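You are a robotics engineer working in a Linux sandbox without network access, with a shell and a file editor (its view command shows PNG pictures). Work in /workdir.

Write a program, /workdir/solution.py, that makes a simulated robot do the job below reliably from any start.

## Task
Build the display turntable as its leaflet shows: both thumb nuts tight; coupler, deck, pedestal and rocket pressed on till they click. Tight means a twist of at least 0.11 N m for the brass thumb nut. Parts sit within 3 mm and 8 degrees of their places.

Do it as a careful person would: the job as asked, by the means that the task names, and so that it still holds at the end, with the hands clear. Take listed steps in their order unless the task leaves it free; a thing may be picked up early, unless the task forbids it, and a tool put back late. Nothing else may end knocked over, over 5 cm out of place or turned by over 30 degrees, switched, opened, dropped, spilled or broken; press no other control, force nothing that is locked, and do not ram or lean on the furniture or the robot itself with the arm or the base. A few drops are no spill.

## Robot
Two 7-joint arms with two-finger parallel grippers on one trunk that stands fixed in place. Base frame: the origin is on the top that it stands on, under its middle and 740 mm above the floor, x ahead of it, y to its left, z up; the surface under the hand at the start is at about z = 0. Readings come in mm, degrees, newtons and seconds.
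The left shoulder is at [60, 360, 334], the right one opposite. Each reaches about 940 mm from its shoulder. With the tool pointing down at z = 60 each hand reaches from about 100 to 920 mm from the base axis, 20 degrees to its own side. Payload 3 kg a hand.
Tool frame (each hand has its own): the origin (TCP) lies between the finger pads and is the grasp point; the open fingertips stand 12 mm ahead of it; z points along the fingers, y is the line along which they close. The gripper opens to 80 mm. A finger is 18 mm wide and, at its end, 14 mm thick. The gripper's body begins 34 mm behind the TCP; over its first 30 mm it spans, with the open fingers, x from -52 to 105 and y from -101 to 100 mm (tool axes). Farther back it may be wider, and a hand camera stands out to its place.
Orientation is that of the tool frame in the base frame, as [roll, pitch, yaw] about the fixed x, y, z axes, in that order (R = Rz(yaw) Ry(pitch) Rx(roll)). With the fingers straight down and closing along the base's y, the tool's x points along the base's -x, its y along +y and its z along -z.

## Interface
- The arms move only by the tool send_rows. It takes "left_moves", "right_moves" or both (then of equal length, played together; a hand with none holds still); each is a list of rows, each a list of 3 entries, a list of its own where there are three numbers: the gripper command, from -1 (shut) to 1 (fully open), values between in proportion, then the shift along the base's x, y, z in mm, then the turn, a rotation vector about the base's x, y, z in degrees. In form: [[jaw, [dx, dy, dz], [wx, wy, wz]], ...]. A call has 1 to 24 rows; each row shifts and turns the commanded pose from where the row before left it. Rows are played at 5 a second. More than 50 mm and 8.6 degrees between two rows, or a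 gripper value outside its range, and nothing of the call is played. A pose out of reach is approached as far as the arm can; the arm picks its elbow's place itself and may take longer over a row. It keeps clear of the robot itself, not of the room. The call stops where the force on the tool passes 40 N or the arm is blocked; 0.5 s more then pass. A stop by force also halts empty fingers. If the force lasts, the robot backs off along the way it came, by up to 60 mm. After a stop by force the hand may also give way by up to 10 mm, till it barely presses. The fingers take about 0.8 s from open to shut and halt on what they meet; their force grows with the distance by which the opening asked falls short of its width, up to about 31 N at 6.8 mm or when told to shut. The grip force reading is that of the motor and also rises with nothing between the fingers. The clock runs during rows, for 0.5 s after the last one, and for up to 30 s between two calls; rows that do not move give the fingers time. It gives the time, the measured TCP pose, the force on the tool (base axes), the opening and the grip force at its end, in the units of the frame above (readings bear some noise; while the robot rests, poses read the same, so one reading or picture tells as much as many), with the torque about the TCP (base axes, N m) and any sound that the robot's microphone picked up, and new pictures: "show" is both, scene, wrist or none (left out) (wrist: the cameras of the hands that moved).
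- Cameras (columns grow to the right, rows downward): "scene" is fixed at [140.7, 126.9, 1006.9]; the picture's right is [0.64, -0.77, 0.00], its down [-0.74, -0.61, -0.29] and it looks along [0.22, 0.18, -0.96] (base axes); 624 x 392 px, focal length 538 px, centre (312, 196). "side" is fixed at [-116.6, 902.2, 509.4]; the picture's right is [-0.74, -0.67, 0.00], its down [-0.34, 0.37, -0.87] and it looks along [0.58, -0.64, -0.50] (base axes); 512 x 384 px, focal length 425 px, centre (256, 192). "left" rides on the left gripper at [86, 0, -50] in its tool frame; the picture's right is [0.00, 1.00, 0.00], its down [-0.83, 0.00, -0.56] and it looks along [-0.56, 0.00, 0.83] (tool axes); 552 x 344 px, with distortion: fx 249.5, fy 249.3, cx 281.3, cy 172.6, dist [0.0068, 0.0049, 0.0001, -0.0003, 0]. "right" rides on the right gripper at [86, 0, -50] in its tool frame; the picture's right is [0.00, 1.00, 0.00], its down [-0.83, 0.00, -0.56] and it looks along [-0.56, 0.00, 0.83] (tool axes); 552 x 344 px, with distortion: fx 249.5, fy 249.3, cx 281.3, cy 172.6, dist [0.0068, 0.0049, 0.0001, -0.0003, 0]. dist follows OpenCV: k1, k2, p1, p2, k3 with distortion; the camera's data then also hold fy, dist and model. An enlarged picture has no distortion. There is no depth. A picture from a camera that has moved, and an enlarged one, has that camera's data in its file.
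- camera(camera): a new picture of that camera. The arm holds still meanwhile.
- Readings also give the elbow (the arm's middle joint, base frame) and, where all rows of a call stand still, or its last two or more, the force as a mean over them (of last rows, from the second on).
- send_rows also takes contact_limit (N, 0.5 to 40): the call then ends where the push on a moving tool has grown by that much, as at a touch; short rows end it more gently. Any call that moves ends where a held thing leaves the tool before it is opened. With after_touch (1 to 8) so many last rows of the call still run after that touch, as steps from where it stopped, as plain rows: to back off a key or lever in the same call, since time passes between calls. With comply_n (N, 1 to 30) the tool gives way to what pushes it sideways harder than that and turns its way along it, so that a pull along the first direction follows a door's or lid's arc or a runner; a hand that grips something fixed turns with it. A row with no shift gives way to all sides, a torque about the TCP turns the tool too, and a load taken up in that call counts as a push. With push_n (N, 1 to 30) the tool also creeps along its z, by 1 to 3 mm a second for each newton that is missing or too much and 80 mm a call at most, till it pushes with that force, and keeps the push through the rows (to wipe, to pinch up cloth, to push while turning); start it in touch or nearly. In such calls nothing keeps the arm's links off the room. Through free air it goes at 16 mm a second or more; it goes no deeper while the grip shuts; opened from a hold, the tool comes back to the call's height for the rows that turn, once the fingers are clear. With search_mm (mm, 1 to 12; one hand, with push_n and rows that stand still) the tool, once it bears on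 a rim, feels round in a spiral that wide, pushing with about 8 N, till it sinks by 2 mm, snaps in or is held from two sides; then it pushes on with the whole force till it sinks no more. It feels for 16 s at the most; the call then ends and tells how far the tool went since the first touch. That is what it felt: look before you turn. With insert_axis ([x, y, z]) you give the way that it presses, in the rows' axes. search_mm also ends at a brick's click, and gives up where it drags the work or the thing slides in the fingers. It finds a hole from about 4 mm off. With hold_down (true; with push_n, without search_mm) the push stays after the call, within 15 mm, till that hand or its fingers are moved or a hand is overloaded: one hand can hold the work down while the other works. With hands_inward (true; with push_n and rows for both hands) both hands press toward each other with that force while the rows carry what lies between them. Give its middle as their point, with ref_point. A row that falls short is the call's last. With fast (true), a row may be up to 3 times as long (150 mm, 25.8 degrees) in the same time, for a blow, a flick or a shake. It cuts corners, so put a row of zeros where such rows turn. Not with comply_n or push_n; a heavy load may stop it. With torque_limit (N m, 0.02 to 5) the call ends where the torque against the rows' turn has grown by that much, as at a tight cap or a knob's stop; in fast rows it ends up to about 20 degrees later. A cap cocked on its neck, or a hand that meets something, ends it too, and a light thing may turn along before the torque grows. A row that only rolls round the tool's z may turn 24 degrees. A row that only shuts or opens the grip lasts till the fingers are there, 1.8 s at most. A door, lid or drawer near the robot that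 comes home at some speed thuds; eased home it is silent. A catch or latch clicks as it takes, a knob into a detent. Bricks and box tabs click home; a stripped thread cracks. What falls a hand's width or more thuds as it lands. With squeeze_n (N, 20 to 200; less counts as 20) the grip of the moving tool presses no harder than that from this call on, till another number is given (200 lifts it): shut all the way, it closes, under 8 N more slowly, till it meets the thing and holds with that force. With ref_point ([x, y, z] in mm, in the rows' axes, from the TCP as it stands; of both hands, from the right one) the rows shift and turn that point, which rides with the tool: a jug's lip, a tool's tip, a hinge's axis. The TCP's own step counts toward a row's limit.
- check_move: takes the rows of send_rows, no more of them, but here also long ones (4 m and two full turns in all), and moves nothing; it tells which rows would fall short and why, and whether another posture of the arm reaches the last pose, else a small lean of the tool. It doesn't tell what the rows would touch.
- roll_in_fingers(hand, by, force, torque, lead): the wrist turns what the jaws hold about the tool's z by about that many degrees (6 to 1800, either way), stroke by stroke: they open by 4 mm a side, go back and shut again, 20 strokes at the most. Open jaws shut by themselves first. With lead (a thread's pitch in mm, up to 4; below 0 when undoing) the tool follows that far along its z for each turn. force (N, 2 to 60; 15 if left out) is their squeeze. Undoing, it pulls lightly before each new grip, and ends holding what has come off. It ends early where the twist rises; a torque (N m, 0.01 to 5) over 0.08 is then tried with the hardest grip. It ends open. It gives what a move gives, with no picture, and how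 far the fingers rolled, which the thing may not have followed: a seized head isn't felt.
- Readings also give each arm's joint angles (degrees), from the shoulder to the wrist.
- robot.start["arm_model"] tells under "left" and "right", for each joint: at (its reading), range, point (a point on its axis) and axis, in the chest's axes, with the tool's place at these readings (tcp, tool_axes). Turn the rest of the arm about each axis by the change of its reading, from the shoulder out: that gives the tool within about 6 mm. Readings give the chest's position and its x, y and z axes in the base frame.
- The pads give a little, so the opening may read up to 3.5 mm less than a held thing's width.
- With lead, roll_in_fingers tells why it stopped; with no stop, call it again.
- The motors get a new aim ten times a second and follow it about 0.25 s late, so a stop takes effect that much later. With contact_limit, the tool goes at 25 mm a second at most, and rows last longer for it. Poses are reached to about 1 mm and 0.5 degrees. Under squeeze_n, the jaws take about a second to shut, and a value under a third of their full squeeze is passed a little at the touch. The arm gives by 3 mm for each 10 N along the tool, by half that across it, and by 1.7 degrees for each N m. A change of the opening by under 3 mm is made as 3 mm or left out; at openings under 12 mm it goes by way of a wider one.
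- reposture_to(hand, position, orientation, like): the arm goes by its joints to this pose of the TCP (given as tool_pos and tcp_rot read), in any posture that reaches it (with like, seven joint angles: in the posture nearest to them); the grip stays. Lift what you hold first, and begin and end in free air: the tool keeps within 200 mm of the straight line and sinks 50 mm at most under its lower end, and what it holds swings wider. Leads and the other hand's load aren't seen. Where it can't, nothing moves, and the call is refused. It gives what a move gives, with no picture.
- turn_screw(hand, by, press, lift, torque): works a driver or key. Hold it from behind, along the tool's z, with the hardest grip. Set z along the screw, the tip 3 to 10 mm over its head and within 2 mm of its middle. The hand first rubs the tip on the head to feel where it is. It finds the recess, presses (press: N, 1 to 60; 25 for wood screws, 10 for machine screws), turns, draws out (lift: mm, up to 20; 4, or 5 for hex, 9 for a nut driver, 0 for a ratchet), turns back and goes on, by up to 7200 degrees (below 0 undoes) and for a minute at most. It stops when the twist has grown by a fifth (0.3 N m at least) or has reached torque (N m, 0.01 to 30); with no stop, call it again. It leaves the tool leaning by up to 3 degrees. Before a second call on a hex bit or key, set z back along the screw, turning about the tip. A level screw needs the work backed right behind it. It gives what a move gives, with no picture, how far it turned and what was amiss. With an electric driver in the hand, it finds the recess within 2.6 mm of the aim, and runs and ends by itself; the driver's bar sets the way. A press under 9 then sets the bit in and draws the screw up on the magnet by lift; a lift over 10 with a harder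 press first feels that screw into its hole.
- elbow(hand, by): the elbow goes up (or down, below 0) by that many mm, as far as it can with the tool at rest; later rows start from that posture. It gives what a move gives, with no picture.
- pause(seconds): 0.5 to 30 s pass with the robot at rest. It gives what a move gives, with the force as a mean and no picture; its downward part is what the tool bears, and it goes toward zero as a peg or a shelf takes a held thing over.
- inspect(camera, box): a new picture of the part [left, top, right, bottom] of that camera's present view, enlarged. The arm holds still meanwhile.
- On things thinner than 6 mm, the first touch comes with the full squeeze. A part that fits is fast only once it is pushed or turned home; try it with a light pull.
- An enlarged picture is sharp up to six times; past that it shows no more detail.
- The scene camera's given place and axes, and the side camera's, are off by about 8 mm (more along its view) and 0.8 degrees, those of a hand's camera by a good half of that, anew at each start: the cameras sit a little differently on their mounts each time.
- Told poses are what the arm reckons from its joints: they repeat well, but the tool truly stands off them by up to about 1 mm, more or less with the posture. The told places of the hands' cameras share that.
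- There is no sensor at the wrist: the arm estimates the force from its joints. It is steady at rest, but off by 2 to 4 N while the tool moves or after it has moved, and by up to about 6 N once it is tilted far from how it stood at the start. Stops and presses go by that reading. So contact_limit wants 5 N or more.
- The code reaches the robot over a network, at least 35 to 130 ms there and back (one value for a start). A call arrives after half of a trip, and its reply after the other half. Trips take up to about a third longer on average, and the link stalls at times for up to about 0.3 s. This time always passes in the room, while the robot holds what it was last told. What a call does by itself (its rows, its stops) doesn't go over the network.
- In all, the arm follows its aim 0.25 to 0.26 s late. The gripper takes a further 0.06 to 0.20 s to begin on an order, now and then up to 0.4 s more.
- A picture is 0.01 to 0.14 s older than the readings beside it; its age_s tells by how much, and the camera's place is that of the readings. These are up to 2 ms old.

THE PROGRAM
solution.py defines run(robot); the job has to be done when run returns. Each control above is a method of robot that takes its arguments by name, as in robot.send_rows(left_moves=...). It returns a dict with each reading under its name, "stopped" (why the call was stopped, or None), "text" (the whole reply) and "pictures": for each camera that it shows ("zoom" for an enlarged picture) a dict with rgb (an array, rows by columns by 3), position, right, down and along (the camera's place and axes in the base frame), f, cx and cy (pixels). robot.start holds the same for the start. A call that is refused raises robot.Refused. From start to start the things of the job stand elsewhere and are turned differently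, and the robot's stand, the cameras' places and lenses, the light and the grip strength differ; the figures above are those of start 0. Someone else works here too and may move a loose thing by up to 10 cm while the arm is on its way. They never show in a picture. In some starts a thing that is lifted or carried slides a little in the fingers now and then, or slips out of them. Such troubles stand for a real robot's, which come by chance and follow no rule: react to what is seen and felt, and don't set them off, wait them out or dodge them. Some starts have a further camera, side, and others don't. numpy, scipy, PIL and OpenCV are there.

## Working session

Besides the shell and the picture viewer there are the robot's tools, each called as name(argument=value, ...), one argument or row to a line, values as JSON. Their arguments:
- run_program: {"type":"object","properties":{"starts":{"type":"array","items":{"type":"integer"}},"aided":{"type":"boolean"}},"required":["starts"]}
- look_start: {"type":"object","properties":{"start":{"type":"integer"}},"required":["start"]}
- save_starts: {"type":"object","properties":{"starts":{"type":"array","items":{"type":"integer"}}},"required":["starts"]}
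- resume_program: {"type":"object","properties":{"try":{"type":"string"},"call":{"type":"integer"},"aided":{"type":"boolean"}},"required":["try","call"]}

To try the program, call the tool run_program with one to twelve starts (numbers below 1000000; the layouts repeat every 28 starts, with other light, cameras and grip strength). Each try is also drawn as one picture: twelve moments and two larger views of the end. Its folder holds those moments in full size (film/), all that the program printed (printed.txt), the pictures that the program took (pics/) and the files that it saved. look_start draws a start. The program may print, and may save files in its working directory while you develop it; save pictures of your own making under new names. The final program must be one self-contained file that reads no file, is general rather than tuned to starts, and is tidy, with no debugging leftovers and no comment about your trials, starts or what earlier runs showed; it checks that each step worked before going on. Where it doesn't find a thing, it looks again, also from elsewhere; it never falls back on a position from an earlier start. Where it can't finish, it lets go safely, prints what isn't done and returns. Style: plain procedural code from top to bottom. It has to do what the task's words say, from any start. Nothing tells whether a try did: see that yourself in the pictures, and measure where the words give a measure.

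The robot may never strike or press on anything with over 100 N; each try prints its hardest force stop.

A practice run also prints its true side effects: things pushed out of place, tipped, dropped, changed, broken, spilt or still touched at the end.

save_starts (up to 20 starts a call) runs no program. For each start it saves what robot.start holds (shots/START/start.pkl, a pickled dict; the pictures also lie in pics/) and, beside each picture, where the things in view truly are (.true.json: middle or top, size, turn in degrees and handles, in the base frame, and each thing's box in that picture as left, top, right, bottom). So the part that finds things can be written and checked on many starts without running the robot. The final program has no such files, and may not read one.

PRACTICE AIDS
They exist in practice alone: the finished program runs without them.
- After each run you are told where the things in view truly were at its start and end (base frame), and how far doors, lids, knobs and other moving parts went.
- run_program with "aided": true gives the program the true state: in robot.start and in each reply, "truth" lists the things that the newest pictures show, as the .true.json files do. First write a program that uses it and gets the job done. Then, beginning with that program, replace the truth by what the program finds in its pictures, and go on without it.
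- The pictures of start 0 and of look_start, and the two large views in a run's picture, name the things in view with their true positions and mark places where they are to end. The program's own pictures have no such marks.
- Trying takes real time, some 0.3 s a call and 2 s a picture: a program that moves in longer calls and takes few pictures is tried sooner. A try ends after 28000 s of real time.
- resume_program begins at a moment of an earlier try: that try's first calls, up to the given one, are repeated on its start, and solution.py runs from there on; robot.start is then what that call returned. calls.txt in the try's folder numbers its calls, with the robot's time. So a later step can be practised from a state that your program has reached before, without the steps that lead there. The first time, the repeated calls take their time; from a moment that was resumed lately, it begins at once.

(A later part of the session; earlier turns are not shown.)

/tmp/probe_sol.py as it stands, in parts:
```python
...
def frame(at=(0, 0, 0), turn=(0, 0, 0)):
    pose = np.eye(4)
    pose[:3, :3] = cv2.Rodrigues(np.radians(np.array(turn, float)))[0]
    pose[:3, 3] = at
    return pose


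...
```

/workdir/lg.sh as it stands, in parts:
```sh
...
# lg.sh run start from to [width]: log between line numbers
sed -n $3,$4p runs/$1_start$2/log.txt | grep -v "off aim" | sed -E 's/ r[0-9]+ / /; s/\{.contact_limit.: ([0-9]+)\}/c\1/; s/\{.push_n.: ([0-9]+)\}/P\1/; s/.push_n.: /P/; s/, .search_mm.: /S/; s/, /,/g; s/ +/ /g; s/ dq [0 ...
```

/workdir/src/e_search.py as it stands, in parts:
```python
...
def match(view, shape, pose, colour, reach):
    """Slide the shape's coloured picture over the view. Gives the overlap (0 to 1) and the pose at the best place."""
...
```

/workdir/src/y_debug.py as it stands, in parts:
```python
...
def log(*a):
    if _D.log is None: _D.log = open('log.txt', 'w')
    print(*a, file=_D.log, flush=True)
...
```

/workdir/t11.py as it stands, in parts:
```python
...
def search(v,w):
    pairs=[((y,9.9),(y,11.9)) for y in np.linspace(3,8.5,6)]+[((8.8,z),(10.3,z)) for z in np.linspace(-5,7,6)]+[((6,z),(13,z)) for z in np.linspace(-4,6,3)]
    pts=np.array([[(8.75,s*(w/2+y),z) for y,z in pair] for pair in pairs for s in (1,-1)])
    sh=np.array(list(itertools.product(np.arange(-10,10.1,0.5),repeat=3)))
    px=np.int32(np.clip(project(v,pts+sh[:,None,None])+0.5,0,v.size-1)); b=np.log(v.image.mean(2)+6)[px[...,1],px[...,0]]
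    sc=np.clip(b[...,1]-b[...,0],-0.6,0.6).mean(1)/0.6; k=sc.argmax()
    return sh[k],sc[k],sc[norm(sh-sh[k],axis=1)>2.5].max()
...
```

run_program(
  starts=[136,137,138,139,140,143,145,147,150,154,155,160],
  aided=true,
)

```text
start 136: the program ran to its end; ended at 2556 s after 1595 calls; force stops 3, the hardest at 71 N; side effects: none; picture: runs/044_start136/film.png
truly, at the start (base frame, mm): square turntable plinth middle [340.0, 170.0, 28.0], turned -90.0 degrees; teal gear motor middle [251.0, 347.0, 18.0], turned -112.0 degrees; nylon spacer middle [495.0, 144.0, 10.0], turned 132.0 degrees; nylon spacer middle [513.0, 375.0, 10.0], turned -24.0 degrees; roller post middle [468.0, 253.0, 21.0], turned 103.0 degrees; roller post middle [487.0, 188.0, 21.0], turned 37.0 degrees; roller post middle [510.0, 241.0, 21.0], turned -100.0 degrees; roller post middle [418.0, 51.0, 21.0], turned 23.0 degrees; brass thumb nut middle [460.0, 317.0, 7.0], turned 101.0 degrees; brass thumb nut middle [161.0, 229.0, 7.0], turned 61.0 degrees; cross coupler middle [285.0, 464.0, 13.0], turned 54.0 degrees; round card deck middle [245.0, -43.0, 10.0], turned 88.0 degrees; round pedestal middle [379.0, -51.0, 21.0], turned -24.0 degrees; model rocket middle [522.0, -142.0, 15.0], turned 100.0 degrees; pin rack middle [390.0, 375.0, 7.0], turned -90.0 degrees; turntable leaflet middle [634.0, 170.0, 133.0], turned -90.0 degrees
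truly, at the end (base frame, mm): square turntable plinth middle [340.0, 170.0, 28.0], turned -90.0 degrees; teal gear motor middle [341.0, 144.0, 46.0], turned -90.0 degrees; nylon spacer middle [372.0, 155.0, 37.0], turned 131.0 degrees; nylon spacer middle [309.0, 155.0, 37.0], turned -24.0 degrees; roller post middle [388.0, 218.0, 48.0], turned 135.0 degrees; roller post middle [292.0, 218.0, 48.0], turned -136.0 degrees; roller post middle [388.0, 121.0, 48.0], turned -135.0 degrees; roller post middle [292.0, 121.0, 48.0], turned 135.0 degrees; brass thumb nut middle [372.0, 156.0, 59.0], turned 85.0 degrees; brass thumb nut middle [452.0, 324.0, 8.0], turned 111.0 degrees; cross coupler middle [341.0, 169.0, 68.0], turned 90.0 degrees; round card deck middle [271.0, 14.0, 25.0], turned 75.0 degrees; round pedestal middle [379.0, -51.0, 21.0], turned -24.0 degrees; model rocket middle [522.0, -142.0, 15.0], turned 100.0 degrees; yellow patch lead middle [285.0, -222.0, 3.0]; blue patch lead middle [373.0, -222.0, 3.0]
nut: the nut has slipped out of the fingers.
nut: the nut is never where it was seen.
nut: the nut is never where it was seen.
nut: the nut is never where it was seen.
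GIVEUP nut
deck: the deck is never where it was seen.
deck: the deck is never where it was seen.
deck: the deck is never where it was seen.
deck: the deck is never where it was seen.
GIVEUP deck
end 9

start 137: the program ran to its end; ended at 2783 s after 1517 calls; force stops 0; side effects: none; picture: runs/044_start137/film.png
truly, at the start (base frame, mm): square turntable plinth middle [344.0, 468.0, 28.0], turned -91.0 degrees; teal gear motor middle [319.0, 616.0, 18.0], turned -92.0 degrees; nylon spacer middle [492.0, 647.0, 10.0], turned 144.0 degrees; nylon spacer middle [207.0, 603.0, 10.0], turned 58.0 degrees; roller post middle [125.0, 620.0, 21.0], turned 33.0 degrees; roller post middle [487.0, 580.0, 21.0], turned 163.0 degrees; roller post middle [467.0, 463.0, 21.0], turned 15.0 degrees; roller post middle [477.0, 733.0, 21.0], turned 37.0 degrees; brass thumb nut middle [438.0, 623.0, 7.0], turned 126.0 degrees; brass thumb nut middle [485.0, 355.0, 7.0], turned -53.0 degrees; cross coupler middle [156.0, 715.0, 13.0], turned 92.0 degrees; round card deck middle [308.0, 240.0, 10.0], turned -93.0 degrees; round pedestal middle [547.0, 162.0, 21.0], turned -66.0 degrees; model rocket middle [457.0, 207.0, 44.0], turned -77.0 degrees; turntable leaflet middle [634.0, 470.0, 133.0], turned -90.0 degrees; white patch lead middle [461.0, 78.0, 3.0]
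truly, at the end (base frame, mm): 
spacer: the fingers have not closed on the spacer as they should.
nut: the nut is never where it was seen.
nut: the nut is never where it was seen.
nut: the nut is never where it was seen.
nut: the nut is never where it was seen.
GIVEUP nut
coupler: something is in the way of the fingers at the coupler.
coupler: something is in the way of the fingers at the coupler.
coupler: something is in the way of the fingers at the coupler.
coupler: something is in the way of the fingers at the coupler.
GIVEUP coupler
end 8

start 138: the program ran to its end; ended at 1566 s after 917 calls; force stops 1, the hardest at 66 N; side effects: none; picture: runs/044_start138/film.png
truly, at the start (base frame, mm): square turntable plinth middle [290.0, 120.0, 28.0], turned -90.0 degrees; teal gear motor middle [204.0, 287.0, 18.0], turned -74.0 degrees; nylon spacer middle [426.0, 386.0, 10.0], turned 93.0 degrees; nylon spacer middle [385.0, 270.0, 10.0], turned -149.0 degrees; roller post middle [378.0, 379.0, 21.0], turned -93.0 degrees; roller post middle [422.0, 168.0, 21.0], turned -78.0 degrees; roller post middle [445.0, 37.0, 21.0], turned -68.0 degrees; roller post middle [411.0, 74.0, 21.0], turned -83.0 degrees; brass thumb nut middle [364.0, 1.0, 7.0], turned -84.0 degrees; brass thumb nut middle [426.0, 332.0, 7.0], turned -22.0 degrees; cross coupler middle [229.0, 405.0, 13.0], turned -153.0 degrees; round card deck middle [211.0, -76.0, 10.0], turned 93.0 degrees; round pedestal middle [391.0, -66.0, 21.0], turned 81.0 degrees; model rocket middle [419.0, -149.0, 15.0], turned -7.0 degrees; pin rack middle [340.0, 325.0, 7.0], turned -90.0 degrees; turntable leaflet middle [584.0, 120.0, 133.0], turned -90.0 degrees
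truly, at the end (base frame, mm): square turntable plinth middle [290.0, 120.0, 28.0], turned -90.0 degrees; teal gear motor middle [224.0, 238.0, 30.0], turned -74.0 degrees; nylon spacer middle [259.0, 106.0, 37.0], turned 94.0 degrees; nylon spacer middle [322.0, 106.0, 37.0], turned -160.0 degrees; roller post middle [242.0, 168.0, 48.0], turned 45.0 degrees; roller post middle [338.0, 168.0, 48.0], turned -45.0 degrees; roller post middle [338.0, 72.0, 48.0], turned -135.0 degrees; roller post middle [477.0, -2.0, 7.0], turned -8.0 degrees; brass thumb nut middle [364.0, 1.0, 7.0], turned -84.0 degrees; brass thumb nut middle [426.0, 332.0, 7.0], turned -22.0 degrees; cross coupler middle [229.0, 405.0, 13.0], turned -153.0 degrees; round card deck middle [212.0, -75.0, 10.0], turned 93.0 degrees; round pedestal middle [390.0, -67.0, 21.0], turned 80.0 degrees; model rocket middle [419.0, -149.0, 15.0], turned -7.0 degrees; pin rack middle [340.0, 325.0, 7.0], turned -90.0 degrees; turntable leaflet middle [584.0, 120.0, 133.0], turned -90.0 degrees
spacer: the fingers have not closed on the spacer as they should.
motor: the motor is never where it was seen.
motor: something is in the way of the fingers at the motor.
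motor: the motor is never where it was seen.
motor: something is in the way of the fingers at the motor.
GIVEUP motor
post: the post has slipped out of the fingers.
post: no post is to be seen where the hand could take it.
GIVEUP post
end 5

start 139: the program ran to its end; ended at 721 s after 465 calls; force stops 0; side effects: none; picture: runs/044_start139/film.png
truly, at the start (base frame, mm): square turntable plinth middle [290.0, 120.0, 28.0], turned -90.0 degrees; teal gear motor middle [193.0, 274.0, 18.0], turned -102.0 degrees; nylon spacer middle [418.0, 20.0, 10.0], turned 82.0 degrees; nylon spacer middle [292.0, 239.0, 10.0], turned 47.0 degrees; roller post middle [420.0, 354.0, 21.0], turned -14.0 degrees; roller post middle [386.0, 254.0, 21.0], turned 131.0 degrees; roller post middle [289.0, 285.0, 21.0], turned 73.0 degrees; roller post middle [411.0, 86.0, 21.0], turned 170.0 degrees; brass thumb nut middle [436.0, 214.0, 7.0], turned -41.0 degrees; brass thumb nut middle [273.0, 331.0, 7.0], turned -161.0 degrees; cross coupler middle [223.0, 417.0, 13.0], turned 62.0 degrees; round card deck middle [273.0, -104.0, 10.0], turned -72.0 degrees; round pedestal middle [440.0, -39.0, 21.0], turned 48.0 degrees; model rocket middle [434.0, 148.0, 15.0], turned 21.0 degrees; turntable leaflet middle [584.0, 120.0, 133.0], turned -90.0 degrees; pin rack middle [340.0, 325.0, 7.0], turned -90.0 degrees
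truly, at the end (base frame, mm): square turntable plinth middle [290.0, 120.0, 28.0], turned -90.0 degrees; teal gear motor middle [176.0, 214.0, 27.0], turned -129.0 degrees; nylon spacer middle [322.0, 105.0, 37.0], turned 82.0 degrees; nylon spacer middle [259.0, 106.0, 37.0], turned -73.0 degrees; roller post middle [242.0, 168.0, 48.0], turned 45.0 degrees; roller post middle [242.0, 71.0, 48.0], turned 135.0 degrees; roller post middle [339.0, 72.0, 48.0], turned -135.0 degrees; roller post middle [339.0, 168.0, 48.0], turned 135.0 degrees; brass thumb nut middle [436.0, 214.0, 7.0], turned -41.0 degrees; brass thumb nut middle [273.0, 331.0, 7.0], turned -161.0 degrees; cross coupler middle [217.0, 422.0, 13.0], turned 72.0 degrees; round card deck middle [273.0, -104.0, 10.0], turned -72.0 degrees; round pedestal middle [440.0, -39.0, 21.0], turned 48.0 degrees; model rocket middle [434.0, 148.0, 15.0], turned 21.0 degrees; pin rack middle [340.0, 325.0, 7.0], turned -90.0 degrees; turntable leaflet middle [584.0, 120.0, 133.0], turned -90.0 degrees
motor: no motor is to be seen where the hand could take it.
GIVEUP motor
end 6

start 140: the program ran to its end; ended at 1724 s after 1078 calls; force stops 0; side effects: none; picture: runs/044_start140/film.png
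truly, at the start (base frame, mm): square turntable plinth middle [332.0, 261.0, 28.0], turned -92.0 degrees; teal gear motor middle [295.0, 414.0, 18.0], turned -90.0 degrees; nylon spacer middle [469.0, 552.0, 10.0], turned 31.0 degrees; nylon spacer middle [475.0, 485.0, 10.0], turned -8.0 degrees; roller post middle [450.0, 336.0, 21.0], turned 97.0 degrees; roller post middle [493.0, 404.0, 21.0], turned -63.0 degrees; roller post middle [517.0, 515.0, 21.0], turned 80.0 degrees; roller post middle [462.0, 281.0, 21.0], turned -166.0 degrees; brass thumb nut middle [448.0, 423.0, 7.0], turned -144.0 degrees; brass thumb nut middle [338.0, 487.0, 7.0], turned 136.0 degrees; cross coupler middle [150.0, 502.0, 13.0], turned 68.0 degrees; round card deck middle [353.0, 38.0, 10.0], turned -79.0 degrees; round pedestal middle [472.0, 229.0, 21.0], turned -166.0 degrees; model rocket middle [523.0, 0.0, 13.0], turned 60.0 degrees; turntable leaflet middle [634.0, 270.0, 133.0], turned -90.0 degrees; pin rack middle [390.0, 475.0, 7.0], turned -90.0 degrees
truly, at the end (base frame, mm): 
post: the post has slipped out of the fingers.
post: the post has slipped out of the fingers.
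coupler: something is in the way of the fingers at the coupler.
coupler: something is in the way of the fingers at the coupler.
coupler: the fingers have not closed on the coupler as they should.
coupler: the fingers have not closed on the coupler as they should.
GIVEUP coupler
end 9

start 143: the program ran to its end; ended at 3283 s after 1776 calls; force stops 0; side effects: none; picture: runs/044_start143/film.png
truly, at the start (base frame, mm): square turntable plinth middle [339.0, 262.0, 28.0], turned -92.0 degrees; teal gear motor middle [185.0, 444.0, 18.0], turned -135.0 degrees; nylon spacer middle [265.0, 475.0, 10.0], turned -80.0 degrees; nylon spacer middle [401.0, 384.0, 10.0], turned 135.0 degrees; roller post middle [525.0, 529.0, 21.0], turned 131.0 degrees; roller post middle [486.0, 420.0, 21.0], turned 65.0 degrees; roller post middle [197.0, 283.0, 21.0], turned -55.0 degrees; roller post middle [461.0, 337.0, 21.0], turned 26.0 degrees; brass thumb nut middle [472.0, 283.0, 7.0], turned 111.0 degrees; brass thumb nut middle [468.0, 237.0, 7.0], turned 47.0 degrees; cross coupler middle [259.0, 559.0, 13.0], turned 87.0 degrees; round card deck middle [225.0, 57.0, 10.0], turned -80.0 degrees; round pedestal middle [462.0, 82.0, 21.0], turned 107.0 degrees; model rocket middle [541.0, -22.0, 15.0], turned 139.0 degrees; turntable leaflet middle [634.0, 270.0, 133.0], turned -90.0 degrees; white patch lead middle [461.0, -122.0, 3.0]
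truly, at the end (base frame, mm): square turntable plinth middle [339.0, 265.0, 28.0], turned -115.0 degrees; teal gear motor middle [328.0, 242.0, 46.0], turned -115.0 degrees; nylon spacer middle [305.0, 266.0, 37.0], turned -47.0 degrees; nylon spacer middle [361.0, 239.0, 37.0], turned 94.0 degrees; roller post middle [316.0, 329.0, 48.0], turned -159.0 degrees; roller post middle [363.0, 201.0, 48.0], turned 20.0 degrees; roller post middle [403.0, 288.0, 48.0], turned 110.0 degrees; roller post middle [529.0, 256.0, 10.0], turned 89.0 degrees; brass thumb nut middle [305.0, 265.0, 55.0], turned -108.0 degrees; brass thumb nut middle [362.0, 239.0, 55.0], turned -25.0 degrees; cross coupler middle [339.0, 265.0, 68.0], turned -25.0 degrees; round card deck middle [339.0, 265.0, 79.0], turned 12.0 degrees; round pedestal middle [393.0, 26.0, 17.0], turned 151.0 degrees; model rocket middle [541.0, -22.0, 15.0], turned 139.0 degrees; blue patch lead middle [373.0, -122.0, 3.0]; white patch lead middle [461.0, -122.0, 3.0]
post: no post is to be seen where the hand could take it.
GIVEUP post
pedestal: the pedestal is never where it was seen.
pedestal: the pedestal is never where it was seen.
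pedestal: the pedestal is never where it was seen.
pedestal: the pedestal is never where it was seen.
GIVEUP pedestal
end 10

start 145: the program ran to its end; ended at 1736 s after 1015 calls; force stops 0; side effects: tt cross is still touched; picture: runs/044_start145/film.png
truly, at the start (base frame, mm): square turntable plinth middle [290.0, 120.0, 28.0], turned -90.0 degrees; teal gear motor middle [130.0, 144.0, 18.0], turned 114.0 degrees; nylon spacer middle [216.0, 264.0, 10.0], turned 44.0 degrees; nylon spacer middle [395.0, 403.0, 10.0], turned 50.0 degrees; roller post middle [271.0, 274.0, 21.0], turned 3.0 degrees; roller post middle [387.0, 286.0, 21.0], turned 141.0 degrees; roller post middle [430.0, 299.0, 21.0], turned 45.0 degrees; roller post middle [438.0, 113.0, 21.0], turned -11.0 degrees; brass thumb nut middle [293.0, 397.0, 7.0], turned 43.0 degrees; brass thumb nut middle [412.0, 172.0, 7.0], turned 41.0 degrees; cross coupler middle [200.0, 377.0, 13.0], turned -140.0 degrees; round card deck middle [165.0, -98.0, 10.0], turned -70.0 degrees; round pedestal middle [427.0, 7.0, 21.0], turned 90.0 degrees; model rocket middle [357.0, -62.0, 15.0], turned -93.0 degrees; turntable leaflet middle [584.0, 120.0, 133.0], turned -90.0 degrees; pin rack middle [340.0, 325.0, 7.0], turned -90.0 degrees
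truly, at the end (base frame, mm): square turntable plinth middle [291.0, 120.0, 28.0], turned -93.0 degrees; teal gear motor middle [289.0, 94.0, 46.0], turned -93.0 degrees; nylon spacer middle [322.0, 104.0, 37.0], turned -117.0 degrees; nylon spacer middle [258.0, 107.0, 37.0], turned -179.0 degrees; roller post middle [337.0, 69.0, 48.0], turned -138.0 degrees; roller post middle [298.0, 231.0, 7.0], turned 107.0 degrees; roller post middle [245.0, 170.0, 48.0], turned -138.0 degrees; roller post middle [341.0, 165.0, 48.0], turned -48.0 degrees; brass thumb nut middle [258.0, 107.0, 55.0], turned -146.0 degrees; brass thumb nut middle [321.0, 104.0, 55.0], turned 1.0 degrees; cross coupler middle [170.0, 379.0, 13.0], turned -66.0 degrees; round card deck middle [165.0, -98.0, 10.0], turned -70.0 degrees; round pedestal middle [427.0, 7.0, 21.0], turned 90.0 degrees; model rocket middle [357.0, -62.0, 15.0], turned -93.0 degrees; pin rack middle [340.0, 325.0, 7.0], turned -90.0 degrees; wiring chart middle [584.0, -570.0, 133.0], turned -90.0 degrees
post: no post is to be seen where the hand could take it.
GIVEUP post
coupler: the fingers have not closed on the coupler as they should.
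coupler: something is in the way of the fingers at the coupler.
coupler: something is in the way of the fingers at the coupler.
coupler: something is in the way of the fingers at the coupler.
GIVEUP coupler
end 8

start 147: the program ran to its end; ended at 2159 s after 1156 calls; force stops 0; side effects: none; picture: runs/044_start147/film.png
truly, at the start (base frame, mm): square turntable plinth middle [290.0, 120.0, 28.0], turned -90.0 degrees; teal gear motor middle [245.0, 264.0, 18.0], turned -90.0 degrees; nylon spacer middle [418.0, 269.0, 10.0], turned 96.0 degrees; nylon spacer middle [440.0, 327.0, 10.0], turned 126.0 degrees; roller post middle [389.0, 294.0, 21.0], turned -90.0 degrees; roller post middle [451.0, 113.0, 21.0], turned 23.0 degrees; roller post middle [386.0, 410.0, 21.0], turned -13.0 degrees; roller post middle [407.0, 102.0, 21.0], turned -153.0 degrees; brass thumb nut middle [439.0, 179.0, 7.0], turned 12.0 degrees; brass thumb nut middle [427.0, -30.0, 7.0], turned -96.0 degrees; cross coupler middle [212.0, 365.0, 13.0], turned -50.0 degrees; round card deck middle [267.0, -112.0, 10.0], turned -101.0 degrees; round pedestal middle [429.0, 41.0, 21.0], turned -141.0 degrees; model rocket middle [407.0, -156.0, 15.0], turned 95.0 degrees; turntable leaflet middle [584.0, 120.0, 133.0], turned -90.0 degrees; pin rack middle [340.0, 325.0, 7.0], turned -90.0 degrees
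truly, at the end (base frame, mm): square turntable plinth middle [290.0, 120.0, 28.0], turned -90.0 degrees; teal gear motor middle [255.0, 234.0, 31.0], turned -91.0 degrees; nylon spacer middle [322.0, 106.0, 37.0], turned 71.0 degrees; nylon spacer middle [258.0, 106.0, 37.0], turned 127.0 degrees; roller post middle [473.0, 137.0, 10.0], turned 92.0 degrees; roller post middle [339.0, 72.0, 48.0], turned 45.0 degrees; roller post middle [242.0, 168.0, 48.0], turned 45.0 degrees; roller post middle [338.0, 168.0, 48.0], turned 136.0 degrees; brass thumb nut middle [439.0, 179.0, 7.0], turned 12.0 degrees; brass thumb nut middle [427.0, -30.0, 7.0], turned -96.0 degrees; cross coupler middle [212.0, 365.0, 13.0], turned -50.0 degrees; round card deck middle [267.0, -112.0, 10.0], turned -101.0 degrees; round pedestal middle [429.0, 41.0, 21.0], turned -141.0 degrees; model rocket middle [407.0, -156.0, 15.0], turned 95.0 degrees; pin rack middle [340.0, 325.0, 7.0], turned -90.0 degrees; turntable leaflet middle [584.0, 120.0, 133.0], turned -90.0 degrees
motor: the motor is never where it was seen.
motor: the motor is never where it was seen.
motor: the motor is never where it was seen.
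motor: the motor is never where it was seen.
GIVEUP motor
post: no post is to be seen where the hand could take it.
GIVEUP post
end 5

start 150: the program ran to its end; ended at 1727 s after 1014 calls; force stops 0; side effects: none; picture: runs/044_start150/film.png
truly, at the start (base frame, mm): square turntable plinth middle [340.0, 170.0, 28.0], turned -90.0 degrees; teal gear motor middle [185.0, 286.0, 18.0], turned 157.0 degrees; nylon spacer middle [470.0, 285.0, 18.0], turned -57.0 degrees; nylon spacer middle [462.0, 457.0, 10.0], turned -115.0 degrees; roller post middle [490.0, 111.0, 21.0], turned 81.0 degrees; roller post middle [351.0, 378.0, 21.0], turned -117.0 degrees; roller post middle [401.0, 388.0, 21.0], turned -105.0 degrees; roller post middle [309.0, 304.0, 21.0], turned -133.0 degrees; brass thumb nut middle [190.0, 161.0, 7.0], turned -111.0 degrees; brass thumb nut middle [518.0, 429.0, 7.0], turned 119.0 degrees; cross coupler middle [183.0, 453.0, 13.0], turned -167.0 degrees; round card deck middle [267.0, -50.0, 10.0], turned 19.0 degrees; round pedestal middle [477.0, 221.0, 21.0], turned 1.0 degrees; model rocket middle [592.0, -126.0, 15.0], turned 169.0 degrees; turntable leaflet middle [634.0, 170.0, 133.0], turned -90.0 degrees; pin rack middle [477.0, 338.0, 7.0], turned -113.0 degrees
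truly, at the end (base frame, mm): square turntable plinth middle [340.0, 170.0, 28.0], turned -90.0 degrees; teal gear motor middle [310.0, 118.0, 40.0], turned 136.0 degrees; nylon spacer middle [372.0, 156.0, 37.0], turned -88.0 degrees; nylon spacer middle [308.0, 156.0, 37.0], turned -19.0 degrees; roller post middle [536.0, 186.0, 21.0], turned 77.0 degrees; roller post middle [292.0, 218.0, 48.0], turned -135.0 degrees; roller post middle [388.0, 218.0, 48.0], turned -45.0 degrees; roller post middle [388.0, 122.0, 48.0], turned 45.0 degrees; brass thumb nut middle [190.0, 161.0, 7.0], turned -111.0 degrees; brass thumb nut middle [518.0, 429.0, 7.0], turned 119.0 degrees; cross coupler middle [183.0, 453.0, 13.0], turned -167.0 degrees; round card deck middle [267.0, -50.0, 10.0], turned 19.0 degrees; round pedestal middle [474.0, 227.0, 21.0], turned 3.0 degrees; model rocket middle [592.0, -126.0, 15.0], turned 169.0 degrees; turntable leaflet middle [634.0, 170.0, 133.0], turned -90.0 degrees; pin rack middle [477.0, 338.0, 7.0], turned -113.0 degrees
motor: no motor is to be seen where the hand could take it.
GIVEUP motor
post: the post is never where it was seen.
post: the post is never where it was seen.
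post: the post is never where it was seen.
post: the post is never where it was seen.
GIVEUP post
end 5

start 154: the program crashed; ended at 1506 s after 793 calls; force stops 0; side effects: none; picture: runs/044_start154/film.png
truly, at the start (base frame, mm): square turntable plinth middle [292.0, 118.0, 28.0], turned -88.0 degrees; teal gear motor middle [240.0, 276.0, 18.0], turned -96.0 degrees; nylon spacer middle [456.0, 299.0, 10.0], turned 152.0 degrees; nylon spacer middle [415.0, 74.0, 10.0], turned -175.0 degrees; roller post middle [323.0, 244.0, 21.0], turned -25.0 degrees; roller post middle [396.0, 299.0, 21.0], turned -171.0 degrees; roller post middle [131.0, 216.0, 21.0], turned 61.0 degrees; roller post middle [426.0, 137.0, 21.0], turned -16.0 degrees; brass thumb nut middle [455.0, 200.0, 7.0], turned 62.0 degrees; brass thumb nut middle [330.0, 316.0, 9.0], turned 90.0 degrees; cross coupler middle [242.0, 372.0, 13.0], turned -1.0 degrees; round card deck middle [257.0, -76.0, 10.0], turned -175.0 degrees; round pedestal middle [407.0, -30.0, 21.0], turned -70.0 degrees; model rocket middle [429.0, -129.0, 15.0], turned 114.0 degrees; turntable leaflet middle [582.0, 120.0, 133.0], turned -90.0 degrees; pin rack middle [355.0, 334.0, 7.0], turned -89.0 degrees
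truly, at the end (base frame, mm): square turntable plinth middle [292.0, 118.0, 28.0], turned -88.0 degrees; teal gear motor middle [293.0, 92.0, 46.0], turned -88.0 degrees; nylon spacer middle [261.0, 103.0, 37.0], turned 155.0 degrees; nylon spacer middle [324.0, 104.0, 37.0], turned 116.0 degrees; roller post middle [323.0, 244.0, 21.0], turned -25.0 degrees; roller post middle [396.0, 299.0, 21.0], turned -171.0 degrees; roller post middle [131.0, 216.0, 21.0], turned 61.0 degrees; roller post middle [426.0, 137.0, 21.0], turned -16.0 degrees; brass thumb nut middle [324.0, 105.0, 59.0], turned 38.0 degrees; brass thumb nut middle [363.0, 335.0, 15.0], turned -17.0 degrees; cross coupler middle [242.0, 372.0, 13.0], turned -1.0 degrees; round card deck middle [257.0, -76.0, 10.0], turned -175.0 degrees; round pedestal middle [407.0, -30.0, 21.0], turned -70.0 degrees; model rocket middle [429.0, -129.0, 15.0], turned 114.0 degrees; pin rack middle [362.0, 334.0, 7.0], turned -90.0 degrees; turntable leaflet middle [582.0, 120.0, 133.0], turned -90.0 degrees
nut: the fingers have not closed on the nut as they should.
nut: the nut is never where it was seen.
nut: the nut is never where it was seen.
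Traceback (most recent call last):
  File "solution.py", line 1836, in run
    (tighten if step.turns else install)(cell, step)
    ~~~~~~~~~~~~~~~~~~~~~~~~~~~~~~~~~~~~^^^^^^^^^^^^
  File "solution.py", line 1610, in install
    if pick_up(cell, step):
       ~~~~~~~^^^^^^^^^^^^
  File "solution.py", line 1484, in pick_up
    pose = still_there(cell, thing, grasp)
  File "solution.py", line 1471, in still_there
    cell.things += [thing] * there
                   ~~~~~~~~^~~~~~~
TypeError: can't multiply sequence by non-int of type 'numpy.bool'

start 155: the program ran to its end; ended at 2463 s after 1476 calls; force stops 0; side effects: none; picture: runs/044_start155/film.png
truly, at the start (base frame, mm): square turntable plinth middle [232.0, 112.0, 28.0], turned 5.0 degrees; teal gear motor middle [259.0, 265.0, 18.0], turned -93.0 degrees; nylon spacer middle [444.0, 146.0, 10.0], turned -66.0 degrees; nylon spacer middle [358.0, 23.0, 10.0], turned -157.0 degrees; roller post middle [458.0, 372.0, 21.0], turned 40.0 degrees; roller post middle [374.0, 128.0, 21.0], turned -74.0 degrees; roller post middle [398.0, 229.0, 21.0], turned -55.0 degrees; roller post middle [439.0, 42.0, 21.0], turned 8.0 degrees; brass thumb nut middle [159.0, 265.0, 7.0], turned 116.0 degrees; brass thumb nut middle [404.0, 304.0, 7.0], turned -115.0 degrees; cross coupler middle [193.0, 364.0, 13.0], turned -9.0 degrees; round card deck middle [248.0, -108.0, 10.0], turned -76.0 degrees; round pedestal middle [539.0, -141.0, 21.0], turned -77.0 degrees; model rocket middle [415.0, -141.0, 15.0], turned 55.0 degrees; turntable leaflet middle [578.0, 126.0, 133.0], turned -90.0 degrees; pin rack middle [340.0, 325.0, 7.0], turned -90.0 degrees
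truly, at the end (base frame, mm): square turntable plinth middle [230.0, 115.0, 28.0], turned -2.0 degrees; teal gear motor middle [255.0, 114.0, 46.0], turned -2.0 degrees; nylon spacer middle [242.0, 83.0, 37.0], turned -98.0 degrees; nylon spacer middle [244.0, 146.0, 37.0], turned -8.0 degrees; roller post middle [277.0, 66.0, 48.0], turned 43.0 degrees; roller post middle [183.0, 165.0, 48.0], turned 43.0 degrees; roller post middle [181.0, 69.0, 48.0], turned -47.0 degrees; roller post middle [279.0, 162.0, 48.0], turned 133.0 degrees; brass thumb nut middle [245.0, 146.0, 55.0], turned -167.0 degrees; brass thumb nut middle [243.0, 83.0, 55.0], turned 142.0 degrees; cross coupler middle [288.0, 283.0, 13.0], turned -126.0 degrees; round card deck middle [248.0, -108.0, 10.0], turned -76.0 degrees; round pedestal middle [539.0, -141.0, 21.0], turned -77.0 degrees; model rocket middle [415.0, -141.0, 15.0], turned 55.0 degrees; pin rack middle [340.0, 325.0, 7.0], turned -90.0 degrees; turntable leaflet middle [578.0, 126.0, 133.0], turned -90.0 degrees
coupler: the coupler is never where it was seen.
coupler: the coupler is never where it was seen.
coupler: something is in the way of the fingers at the coupler.
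coupler: the coupler is never where it was seen.
GIVEUP coupler
end 9

start 160: the program ran to its end; ended at 2690 s after 1517 calls; force stops 1, the hardest at 40 N; side effects: none; picture: runs/044_start160/film.png
truly, at the start (base frame, mm): square turntable plinth middle [320.0, 164.0, 28.0], turned -94.0 degrees; teal gear motor middle [297.0, 346.0, 18.0], turned -90.0 degrees; nylon spacer middle [489.0, 348.0, 10.0], turned 45.0 degrees; nylon spacer middle [465.0, 397.0, 10.0], turned -137.0 degrees; roller post middle [561.0, 428.0, 21.0], turned -45.0 degrees; roller post middle [437.0, 357.0, 21.0], turned -120.0 degrees; roller post middle [483.0, 441.0, 21.0], turned 41.0 degrees; roller post middle [491.0, 118.0, 21.0], turned 119.0 degrees; brass thumb nut middle [383.0, 295.0, 9.0], turned -175.0 degrees; brass thumb nut middle [451.0, 315.0, 7.0], turned 4.0 degrees; cross coupler middle [193.0, 361.0, 13.0], turned 119.0 degrees; round card deck middle [196.0, -49.0, 10.0], turned 0.0 degrees; round pedestal middle [461.0, 225.0, 21.0], turned -172.0 degrees; model rocket middle [406.0, -69.0, 15.0], turned 81.0 degrees; turntable leaflet middle [634.0, 170.0, 133.0], turned -90.0 degrees; pin rack middle [390.0, 375.0, 7.0], turned -90.0 degrees
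truly, at the end (base frame, mm): square turntable plinth middle [321.0, 164.0, 28.0], turned -94.0 degrees; teal gear motor middle [305.0, 280.0, 31.0], turned -87.0 degrees; nylon spacer middle [351.0, 147.0, 37.0], turned 17.0 degrees; nylon spacer middle [289.0, 151.0, 37.0], turned -117.0 degrees; roller post middle [372.0, 209.0, 48.0], turned 131.0 degrees; roller post middle [366.0, 112.0, 48.0], turned -139.0 degrees; roller post middle [269.0, 118.0, 48.0], turned -48.0 degrees; roller post middle [276.0, 215.0, 48.0], turned 42.0 degrees; brass thumb nut middle [383.0, 295.0, 9.0], turned -175.0 degrees; brass thumb nut middle [451.0, 315.0, 7.0], turned 4.0 degrees; cross coupler middle [193.0, 361.0, 13.0], turned 119.0 degrees; round card deck middle [196.0, -49.0, 10.0], turned 0.0 degrees; round pedestal middle [461.0, 225.0, 21.0], turned -172.0 degrees; model rocket middle [405.0, -71.0, 13.0], turned 5.0 degrees; pin rack middle [390.0, 375.0, 7.0], turned -90.0 degrees; yellow patch lead middle [285.0, -222.0, 3.0]
spacer: something is in the way of the fingers at the spacer.
motor: the motor is never where it was seen.
motor: the motor is never where it was seen.
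motor: the motor is never where it was seen.
motor: the motor is never where it was seen.
GIVEUP motor
post: the post has slipped out of the fingers.
end 6
```

```bash
cd /workdir; cat > dr.py <<'E'
import sys,glob,re
rows=[]
for d in sorted(glob.glob(f'runs/{sys.argv[1]}_*')):
    L=open(d+'/log.txt').read().split('\n'); ev=[i for i,l in enumerate(L) if l.startswith('DROP') or 'has slipped' in l]
    for i in ev:
        name=L[i].split()[1] if L[i].startswith('DROP') else L[i].split()[2]; lies=None; res='?'; tr=0; sd=0
        for l in L[i+2:]:
            if l.startswith('LIES') and lies is None: lies=eval(l[5:])
            if l.startswith('GIVEUP'): res='FAIL'; break
            if l.startswith('seen '+name): res='ok'; break
            if 'has slipped' in l: res='slip'; break
            tr+=l.startswith('TROUBLE'); sd+=l.startswith('set down')
        up={'spacer':(10,37),'nut':(7,59),'post':(21,48)}.get(name,())
        odd=[(tuple(int(x) for x in c),t) for c,y,t in lies or [] if t or c[2] not in up]
        rows.append((name,res,d[-3:],i,'R'*(not L[i].startswith('DROP')),f'tr{tr} sd{sd}',*odd))
for r in sorted(rows): print(*r)
E
python dr.py 044 | sed 's/[(),]//g'
```

```text
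coupler FAIL 137 1548  tr4 sd0
coupler FAIL 140 1201  tr4 sd0 365 395 13 155
coupler FAIL 145 1098  tr4 sd0 173 386 13 180
coupler FAIL 155 1150  tr4 sd0 288 283 13 155
coupler ok 136 1015  tr0 sd0 314 311 13 0
coupler ok 143 1129  tr0 sd0 329 434 13 0
deck FAIL 136 1118  tr4 sd0 271 14 25 11
motor FAIL 138 186  tr4 sd0 223 239 30 22
motor FAIL 139 170  tr1 sd0 176 214 27 50
motor FAIL 147 239  tr4 sd0 255 234 31 25
motor FAIL 150 155  tr1 sd0 310 118 40 157
motor FAIL 160 358  tr4 sd0 305 279 31 24
motor ok 143 298  tr0 sd0 157 216 18 0
motor ok 145 279  tr0 sd0 129 139 18 0
motor ok 154 244  tr0 sd0 245 256 18 0
motor ok 155 157  tr0 sd0 279 269 18 0
nut ? 154 444  tr3 sd0 375 336 11 139
nut FAIL 136 369 R tr3 sd1 402 325 9 90
nut FAIL 137 338  tr4 sd0 421 710 7 180
nut ok 140 274  tr0 sd0
nut ok 154 348  tr0 sd0 330 316 9 90
nut ok 155 347  tr0 sd0
nut slip 136 332  tr0 sd0 410 308 9 90
pedestal FAIL 143 1394  tr4 sd0 393 26 17 131
post FAIL 138 958 R tr1 sd0 477 -2 7 90
post ok 137 1295  tr0 sd0 396 707 15 90
post ok 137 1418  tr0 sd1
post ok 138 681  tr0 sd0 281 -18 10 90
post ok 138 818  tr0 sd0 281 -18 10 90
post ok 139 403  tr0 sd0 281 396 10 90
post ok 140 973 R tr0 sd1 473 344 7 90
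post ok 140 1107  tr0 sd0
post ok 143 773  tr0 sd0
post ok 143 868  tr0 sd1 529 256 10 90
post ok 145 931  tr0 sd0 298 231 7 90
post ok 147 1045  tr0 sd0 473 137 10 90
post ok 150 336  tr0 sd0 536 186 21 35
post ok 155 869  tr0 sd1 406 91 7 90
post ok 160 1220  tr0 sd1 479 -33 10 90
post ok 160 1493 R tr0 sd0
post ok 160 1584  tr0 sd2 518 342 7 90
post slip 140 852 R tr1 sd1
post slip 140 896  tr0 sd1 494 378 10 90
spacer ok 140 108  tr0 sd0
spacer ok 143 107  tr0 sd2 420 415 6 90
spacer ok 145 110  tr0 sd1 427 341 6 90
spacer ok 147 56  tr0 sd0
spacer ok 154 56  tr0 sd1 430 59 6 90
spacer ok 160 56  tr0 sd0
spacer ok 160 155  tr1 sd2 517 170 6 90
```

```bash
cd /workdir; f(){ echo "== $1"; sed -n "$2,$3p" runs/044_start$1/log.txt | grep -E "^(plan|close|TROUBLE|LIES|set down|shove|lost $4|new $4)" | sed -E 's/array//g; s/ +/ /g; s/\[ /[/g; s/\.[0-9]+//3g' | cut -c1-150 | head -$5; }; g(){ n=$(grep -n "GIVEUP $2" runs/044_start$1/log.txt | cut -d: -f1); m=$(head -$n runs/044_start$1/log.txt | grep -n "^seen" | tail -1 | cut -d: -f1); f $1 $m $n $2 $3; }; g 138 post 9; g 143 post 7; g 145 post 7; g 147 post 7; f 136 369 520 nut 18; f 137 338 420 nut 12
```

```text
== 138
plan (76, False, ([284.87, -22.97, 17, -156. , 60, 34]), ([60., 9., -3., 129., 7., 66., -170.])) post [279 -18 10. ] lean 90 yaw -43 sure 0 
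close 0.81 post [280.79 -19 10. ] lean 90 yaw -42 sure 0 T[281, -18, 10] y-42 t90 d1
set down [427.28 0.58 29 -116 -67 -67] [61. 26. -0. 114. -48. 85. -34.] True
new post [501.53 148.03 20] lean 0 yaw 78 sure 0 T[433, 9, 91] y-120 t5 d155
lost post [431.94 6.3 20] lean 0 yaw 58 sure 0 T[417, -15, 7] y-45 t90 d26
plan None post [501.41 148.53 20] lean 0 yaw 76 sure 0 
new post [415.89 -16.46 7. ] lean 90 yaw -152 sure 0 T[417, -15, 7] y-45 t90 d1
LIES [([242.0, 168.0, 48], 45, 0), ([338, 168, 48], -45, 0), ([338, 72, 48], -135, 0), ([417, -15, 7], -45, 90)]
plan (82, False, ([414.88, -17.43, 15, -62, 153, 8]), ([70., 10., -20., 132., -18., 41., 108.])) post [415 -16 7. ] lean 90 yaw -152 sure 0 
== 143
plan None post [529.71 255.33 10. ] lean 90 yaw -97 sure 0 
new post [527.92 255.44 10. ] lean 90 yaw -91 sure 0 T[529, 256, 10] y89 t90 d1
LIES [([316.0, 329.0, 48], -159, 0), ([363, 201, 48], 20, 0), ([403, 288, 48], 110, 0), ([529, 256, 10], 89, 90)]
plan None post [527.92 255.44 10. ] lean 90 yaw -91 sure 0 
new post [528.17 255.78 10. ] lean 90 yaw -92 sure 0 T[529, 256, 10] y89 t90 d0
LIES [([316.0, 329.0, 48], -159, 0), ([363, 201, 48], 20, 0), ([403, 288, 48], 110, 0), ([529, 256, 10], 89, 90)]
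plan None post [528.17 255.78 10. ] lean 90 yaw -92 sure 0 
== 145
plan None post [501.11 149.95 20] lean 0 yaw 77 sure 0 
new post [296.97 231.22 7. ] lean 90 yaw -104 sure 0 T[298, 231, 7] y107 t90 d1
LIES [([337.0, 69.0, 48], -138, 0), ([298, 231, 7], 107, 90), ([245, 170, 48], -138, 0), ([341, 165, 48], -48, 0)]
plan None post [296.97 231.22 7. ] lean 90 yaw -104 sure 0 
new post [298.27 231. 7. ] lean 90 yaw -69 sure 0.28 T[298, 231, 7] y107 t90 d0
LIES [([337.0, 69.0, 48], -138, 0), ([298, 231, 7], 107, 90), ([245, 170, 48], -138, 0), ([341, 165, 48], -48, 0)]
plan None post [298.27 231. 7. ] lean 90 yaw -69 sure 0.28 
== 147
plan None post [474.06 136.66 10. ] lean 90 yaw -268 sure 0 
new post [473.05 136.83 10. ] lean 90 yaw -268 sure 0 T[473, 137, 10] y92 t90 d0
LIES [([473.0, 137.0, 10], 92, 90), ([339, 72, 48], 45, 0), ([242, 168, 48], 45, 0), ([338, 168, 48], 136, 0)]
plan None post [473.05 136.83 10. ] lean 90 yaw -268 sure 0 
new post [473.13 137.4 10. ] lean 90 yaw -266 sure 0 T[473, 137, 10] y92 t90 d0
LIES [([473.0, 137.0, 10], 92, 90), ([339, 72, 48], 45, 0), ([242, 168, 48], 45, 0), ([338, 168, 48], 136, 0)]
plan None post [473.13 137.4 10. ] lean 90 yaw -266 sure 0 
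== 136
TROUBLE the nut has slipped out of the fingers
new nut [400.44 324.5 9] lean 90 yaw -157 sure 0 T[402, 325, 9] y112 t90 d1
LIES [([372.0, 156.0, 59], 85, 0), ([402, 325, 9], 112, 90)]
plan (191, False, ([393.32, 322.46, 19, 16, 154, -3]), ([42., -11., -28., 155., 151., -12., -152.])) nut [400 324 9] lean 90 yaw -157 sure 0 
close 0.64 nut [400.88 325 9] lean 90 yaw -157 sure 0 T[402, 325, 9] y112 t90 d1
set down [447.43 330.79 16 128 -74 53] [-3. -10. -3. 161. 81. 40. 44.] True
plan (27, True, ([453.39, 322.62, 16. , -68, 166 , 0. ]), ([4., -10., 1., 157., 0., 33., 50.])) nut [453 322 6] lean 0 yaw -60 sure 0 
close 0.36 nut [451.09 323 9] lean 90 yaw 19 sure 0 T[452, 324, 8] y111 t47 d1
plan (163, False, ([457.59, 326.17, 17, 150, 77, -26]), ([-5., -3., 4., 147., 21., 50., -142.])) nut [451 323 9] lean 90 yaw 19 sure 0 
close 0.30 nut [451.81 323 9] lean 90 yaw 24 sure 0 T[452, 324, 8] y111 t47 d0
new nut [450.85 323.05 6] lean 0 yaw -0 sure 0 T[452, 324, 8] y111 t47 d1
LIES [([372.0, 156.0, 59], 85, 0), ([452, 324, 8], 111, 47)]
plan (28, True, ([450.85, 323.05, 16. , -90. , 155, 0. ]), ([3., -10., 2., 157., 1., 33., 65.])) nut [450 323 6] lean 0 yaw -0 sure 0 
close 0.40 nut [450.8 322 9] lean 90 yaw 23 sure 0 T[452, 324, 8] y111 t47 d1
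plan (170, False, ([457.08, 325.99, 17, 147, 81, -25]), ([-2., -4., 1., 148., 23., 49., -139.])) nut [450 322 9] lean 90 yaw 23 sure 0 
close 0.28 nut [451.53 323 9] lean 90 yaw 27 sure 0 T[452, 324, 8] y111 t47 d0
== 137
TROUBLE test drop
new nut [420.43 709.39 6] lean 0 yaw 0 sure 0 T[421, 710, 7] y-56 t180 d0
LIES [([421.0, 710.0, 7], -56, 180), ([376, 453, 59], -67, 0)]
plan (52, True, ([420.43, 709.39, 16. , -0. , 180. , 0. ]), ([-43., 6., -1., 137., 0., 37., -44.])) nut [420 709 6] lean 0 yaw 0 sure 0 
close 0.61 nut [420.83 709 6] lean 180 yaw 0 sure 0 T[421, 710, 7] y-56 t180 d0
plan None nut [420.83 709.51 6] lean 180 yaw 0 sure 0 
new nut [421.16 707.43 6] lean 0 yaw -0 sure 0 T[421, 710, 7] y-56 t180 d2
LIES [([421.0, 710.0, 7], -56, 180), ([376, 453, 59], -67, 0)]
plan (52, True, ([421.16, 707.43, 16. , 0. , 180. , -0. ]), ([-42., 6., -2., 137., 0., 37., -44.])) nut [421 707 6] lean 0 yaw -0 sure 0 
close 0.61 nut [421.12 709 6] lean 180 yaw 0 sure 0 T[421, 710, 7] y-56 t180 d0
plan None nut [421.12 709.43 6] lean 180 yaw 0 sure 0 
```

```bash
cd /workdir; cat > sd.py <<'E'
import sys,glob,re,numpy as np
from dev import *
for d in sorted(sum((glob.glob(f'runs/{r}_*') for r in sys.argv[1:]),[])):
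    L=open(d+'/log.txt').read().split('\n')
    for i,l in enumerate(L):
        if l.startswith('set down'):
            h=L[i-1].split(); name=h[1]; v=np.array(re.findall(r'\[([^\]]*)\]',l)[0].split(),float); T=frame(v[:3],v[3:]); p=np.degrees(np.arctan2(T[2,0],-T[2,2]))
            before=[x for x in L[:i] if x.startswith('close')][-1]; t0=re.search(r' t(\d+) ',before).group(1); l0=re.search(r'lean (\d+)',before).group(1)
            if int(t0)<20 or name=='rocket': continue
            after=next((x for x in L[i:i+45] if re.match(f'(close [0-9.]+|lost|new) {name}',x) and ' T[' in x and float(x.split('d')[-1])<40),None)
            j=next((k for k in range(i,i+16) if 'TOUCH' in L[k] or 'was asked' in L[k]),None)
            print(d[-3:],i,name,f'from {l0}/{t0} pitch {p:.0f} z{v[2]:.0f}',l.split()[-1],'hold',L[i-1].split('[')[1][:38].replace('  ',' '),h[-1],'->',after and re.search(r' t(\d+) ',after).group(1), 'touch z',j and re.findall(r'\[([^\]]*)\]',L[j])[0].split()[-1])
E
python sd.py 040 043 044 2>&1 | grep -v "from 90/90 pitch -\?1\?[0-9] .*False" | cut -c1-140
```

```text
122 814 post from 90/90 pitch 60 z27 True hold -1.33 0.03 1.14 0.12 0.26 0.07] 0 0.78 -> 0 touch z 27.1
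123 240 nut from 90/90 pitch 54 z22 True hold -0.94 -0.07 2.23 0.04 0.5  0.26] 0 0.59 -> 0 touch z 22.1
124 733 post from 90/90 pitch 60 z27 True hold  0.19 0.02 1.19 0.06 -0.04 -0.19] 0 0.91 -> 0 touch z 26.9
126 248 nut from 90/90 pitch -22 z19 False hold -1.28 0.07 1.98 -0.05 -2.75 0.02] 0 0.51 -> 90 touch z 18.0
126 285 nut from 90/90 pitch 52 z19 True hold -0.49 0.05 1.9 -0.02 0.77 0.29] 0 0.61 -> 90 touch z None
128 288 nut from 90/90 pitch 53 z18 True hold -0.14 -0.09 1.52 0.05 -0.13 0.16] 0 0.62 -> 0 touch z 17.6
129 337 nut from 90/90 pitch 55 z21 True hold -0.02 0.04 1.77 -0.02 -0.14 -0.01] 0 0.64 -> 0 touch z 20.5
136 422 nut from 90/90 pitch 45 z16 True hold  1.55 0.24 -0.59 -0.21 2.5 -0.06] 0 0.46 -> 47 touch z 19.6
137 1416 post from 90/90 pitch 58 z24 True hold  0.09 0.  0.42 -0.12 -3.1 -0.25] 0 0.7 -> None touch z None
137 1458 post from 90/90 pitch 60 z27 True hold -0.12 -0.04 1.67 0.04 -0.11 -0.05] 0 0.86 -> None touch z 26.4
138 903 post from 90/90 pitch 60 z30 True hold  0.64 0.27 2.22 -0.37 -0.01 -0.71] 0 0.76 -> 90 touch z 56.3
138 956 post from 90/90 pitch 60 z27 True hold -0.55 0.02 1.66 0.06 0.07 -0.19] 0 0.95 -> 90 touch z None
139 488 post from 90/90 pitch 60 z27 True hold -0.73 0.06 1.59 0.09 -0.3  0.03] 0 0.83 -> 0 touch z 26.3
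140 1016 post from 90/90 pitch 57 z24 True hold -0.47 -0.05 1.25 0.03 0.31 -0.17] 0 0.84 -> 0 touch z 23.7
143 194 spacer from 90/90 pitch 55 z22 True hold -0.16 -0.03 1.87 0.02 -0.03 0.05] 0 0.96 -> 180 touch z 22.0
145 159 spacer from 90/90 pitch 55 z22 True hold  0.06 -0.01 1.31 -0.01 -0.17 -0.29] 0 0.99 -> 0 touch z 21.9
154 105 spacer from 90/90 pitch 57 z24 True hold -0.56 -0.02 2.5  0.03 0.02 0.38] 0 0.95 -> 162 touch z 24.1
154 442 nut from 90/90 pitch 52 z19 True hold -0.72 -0.01 2.39 0.01 0.3 -0.03] 0 0.59 -> 139 touch z None
155 913 post from 90/90 pitch 55 z22 True hold -0.1 -0.06 2.5  0.15 -0.19 0.15] 0 0.87 -> 0 touch z 21.4
160 268 spacer from 90/90 pitch 55 z22 True hold -0.28 -0.03 1.59 0.03 -0.34 0.11] 0 0.99 -> 0 touch z 22.7
160 1260 post from 90/90 pitch 60 z28 True hold  0.32 0.04 1.41 -0.05 -0.37 -0.22] 0 0.77 -> 0 touch z None
160 1658 post from 90/90 pitch 60 z26 True hold -0.2  0.04 1.01 0.38 -0.35 0.02] 0 0.86 -> 0 touch z 26.9
```

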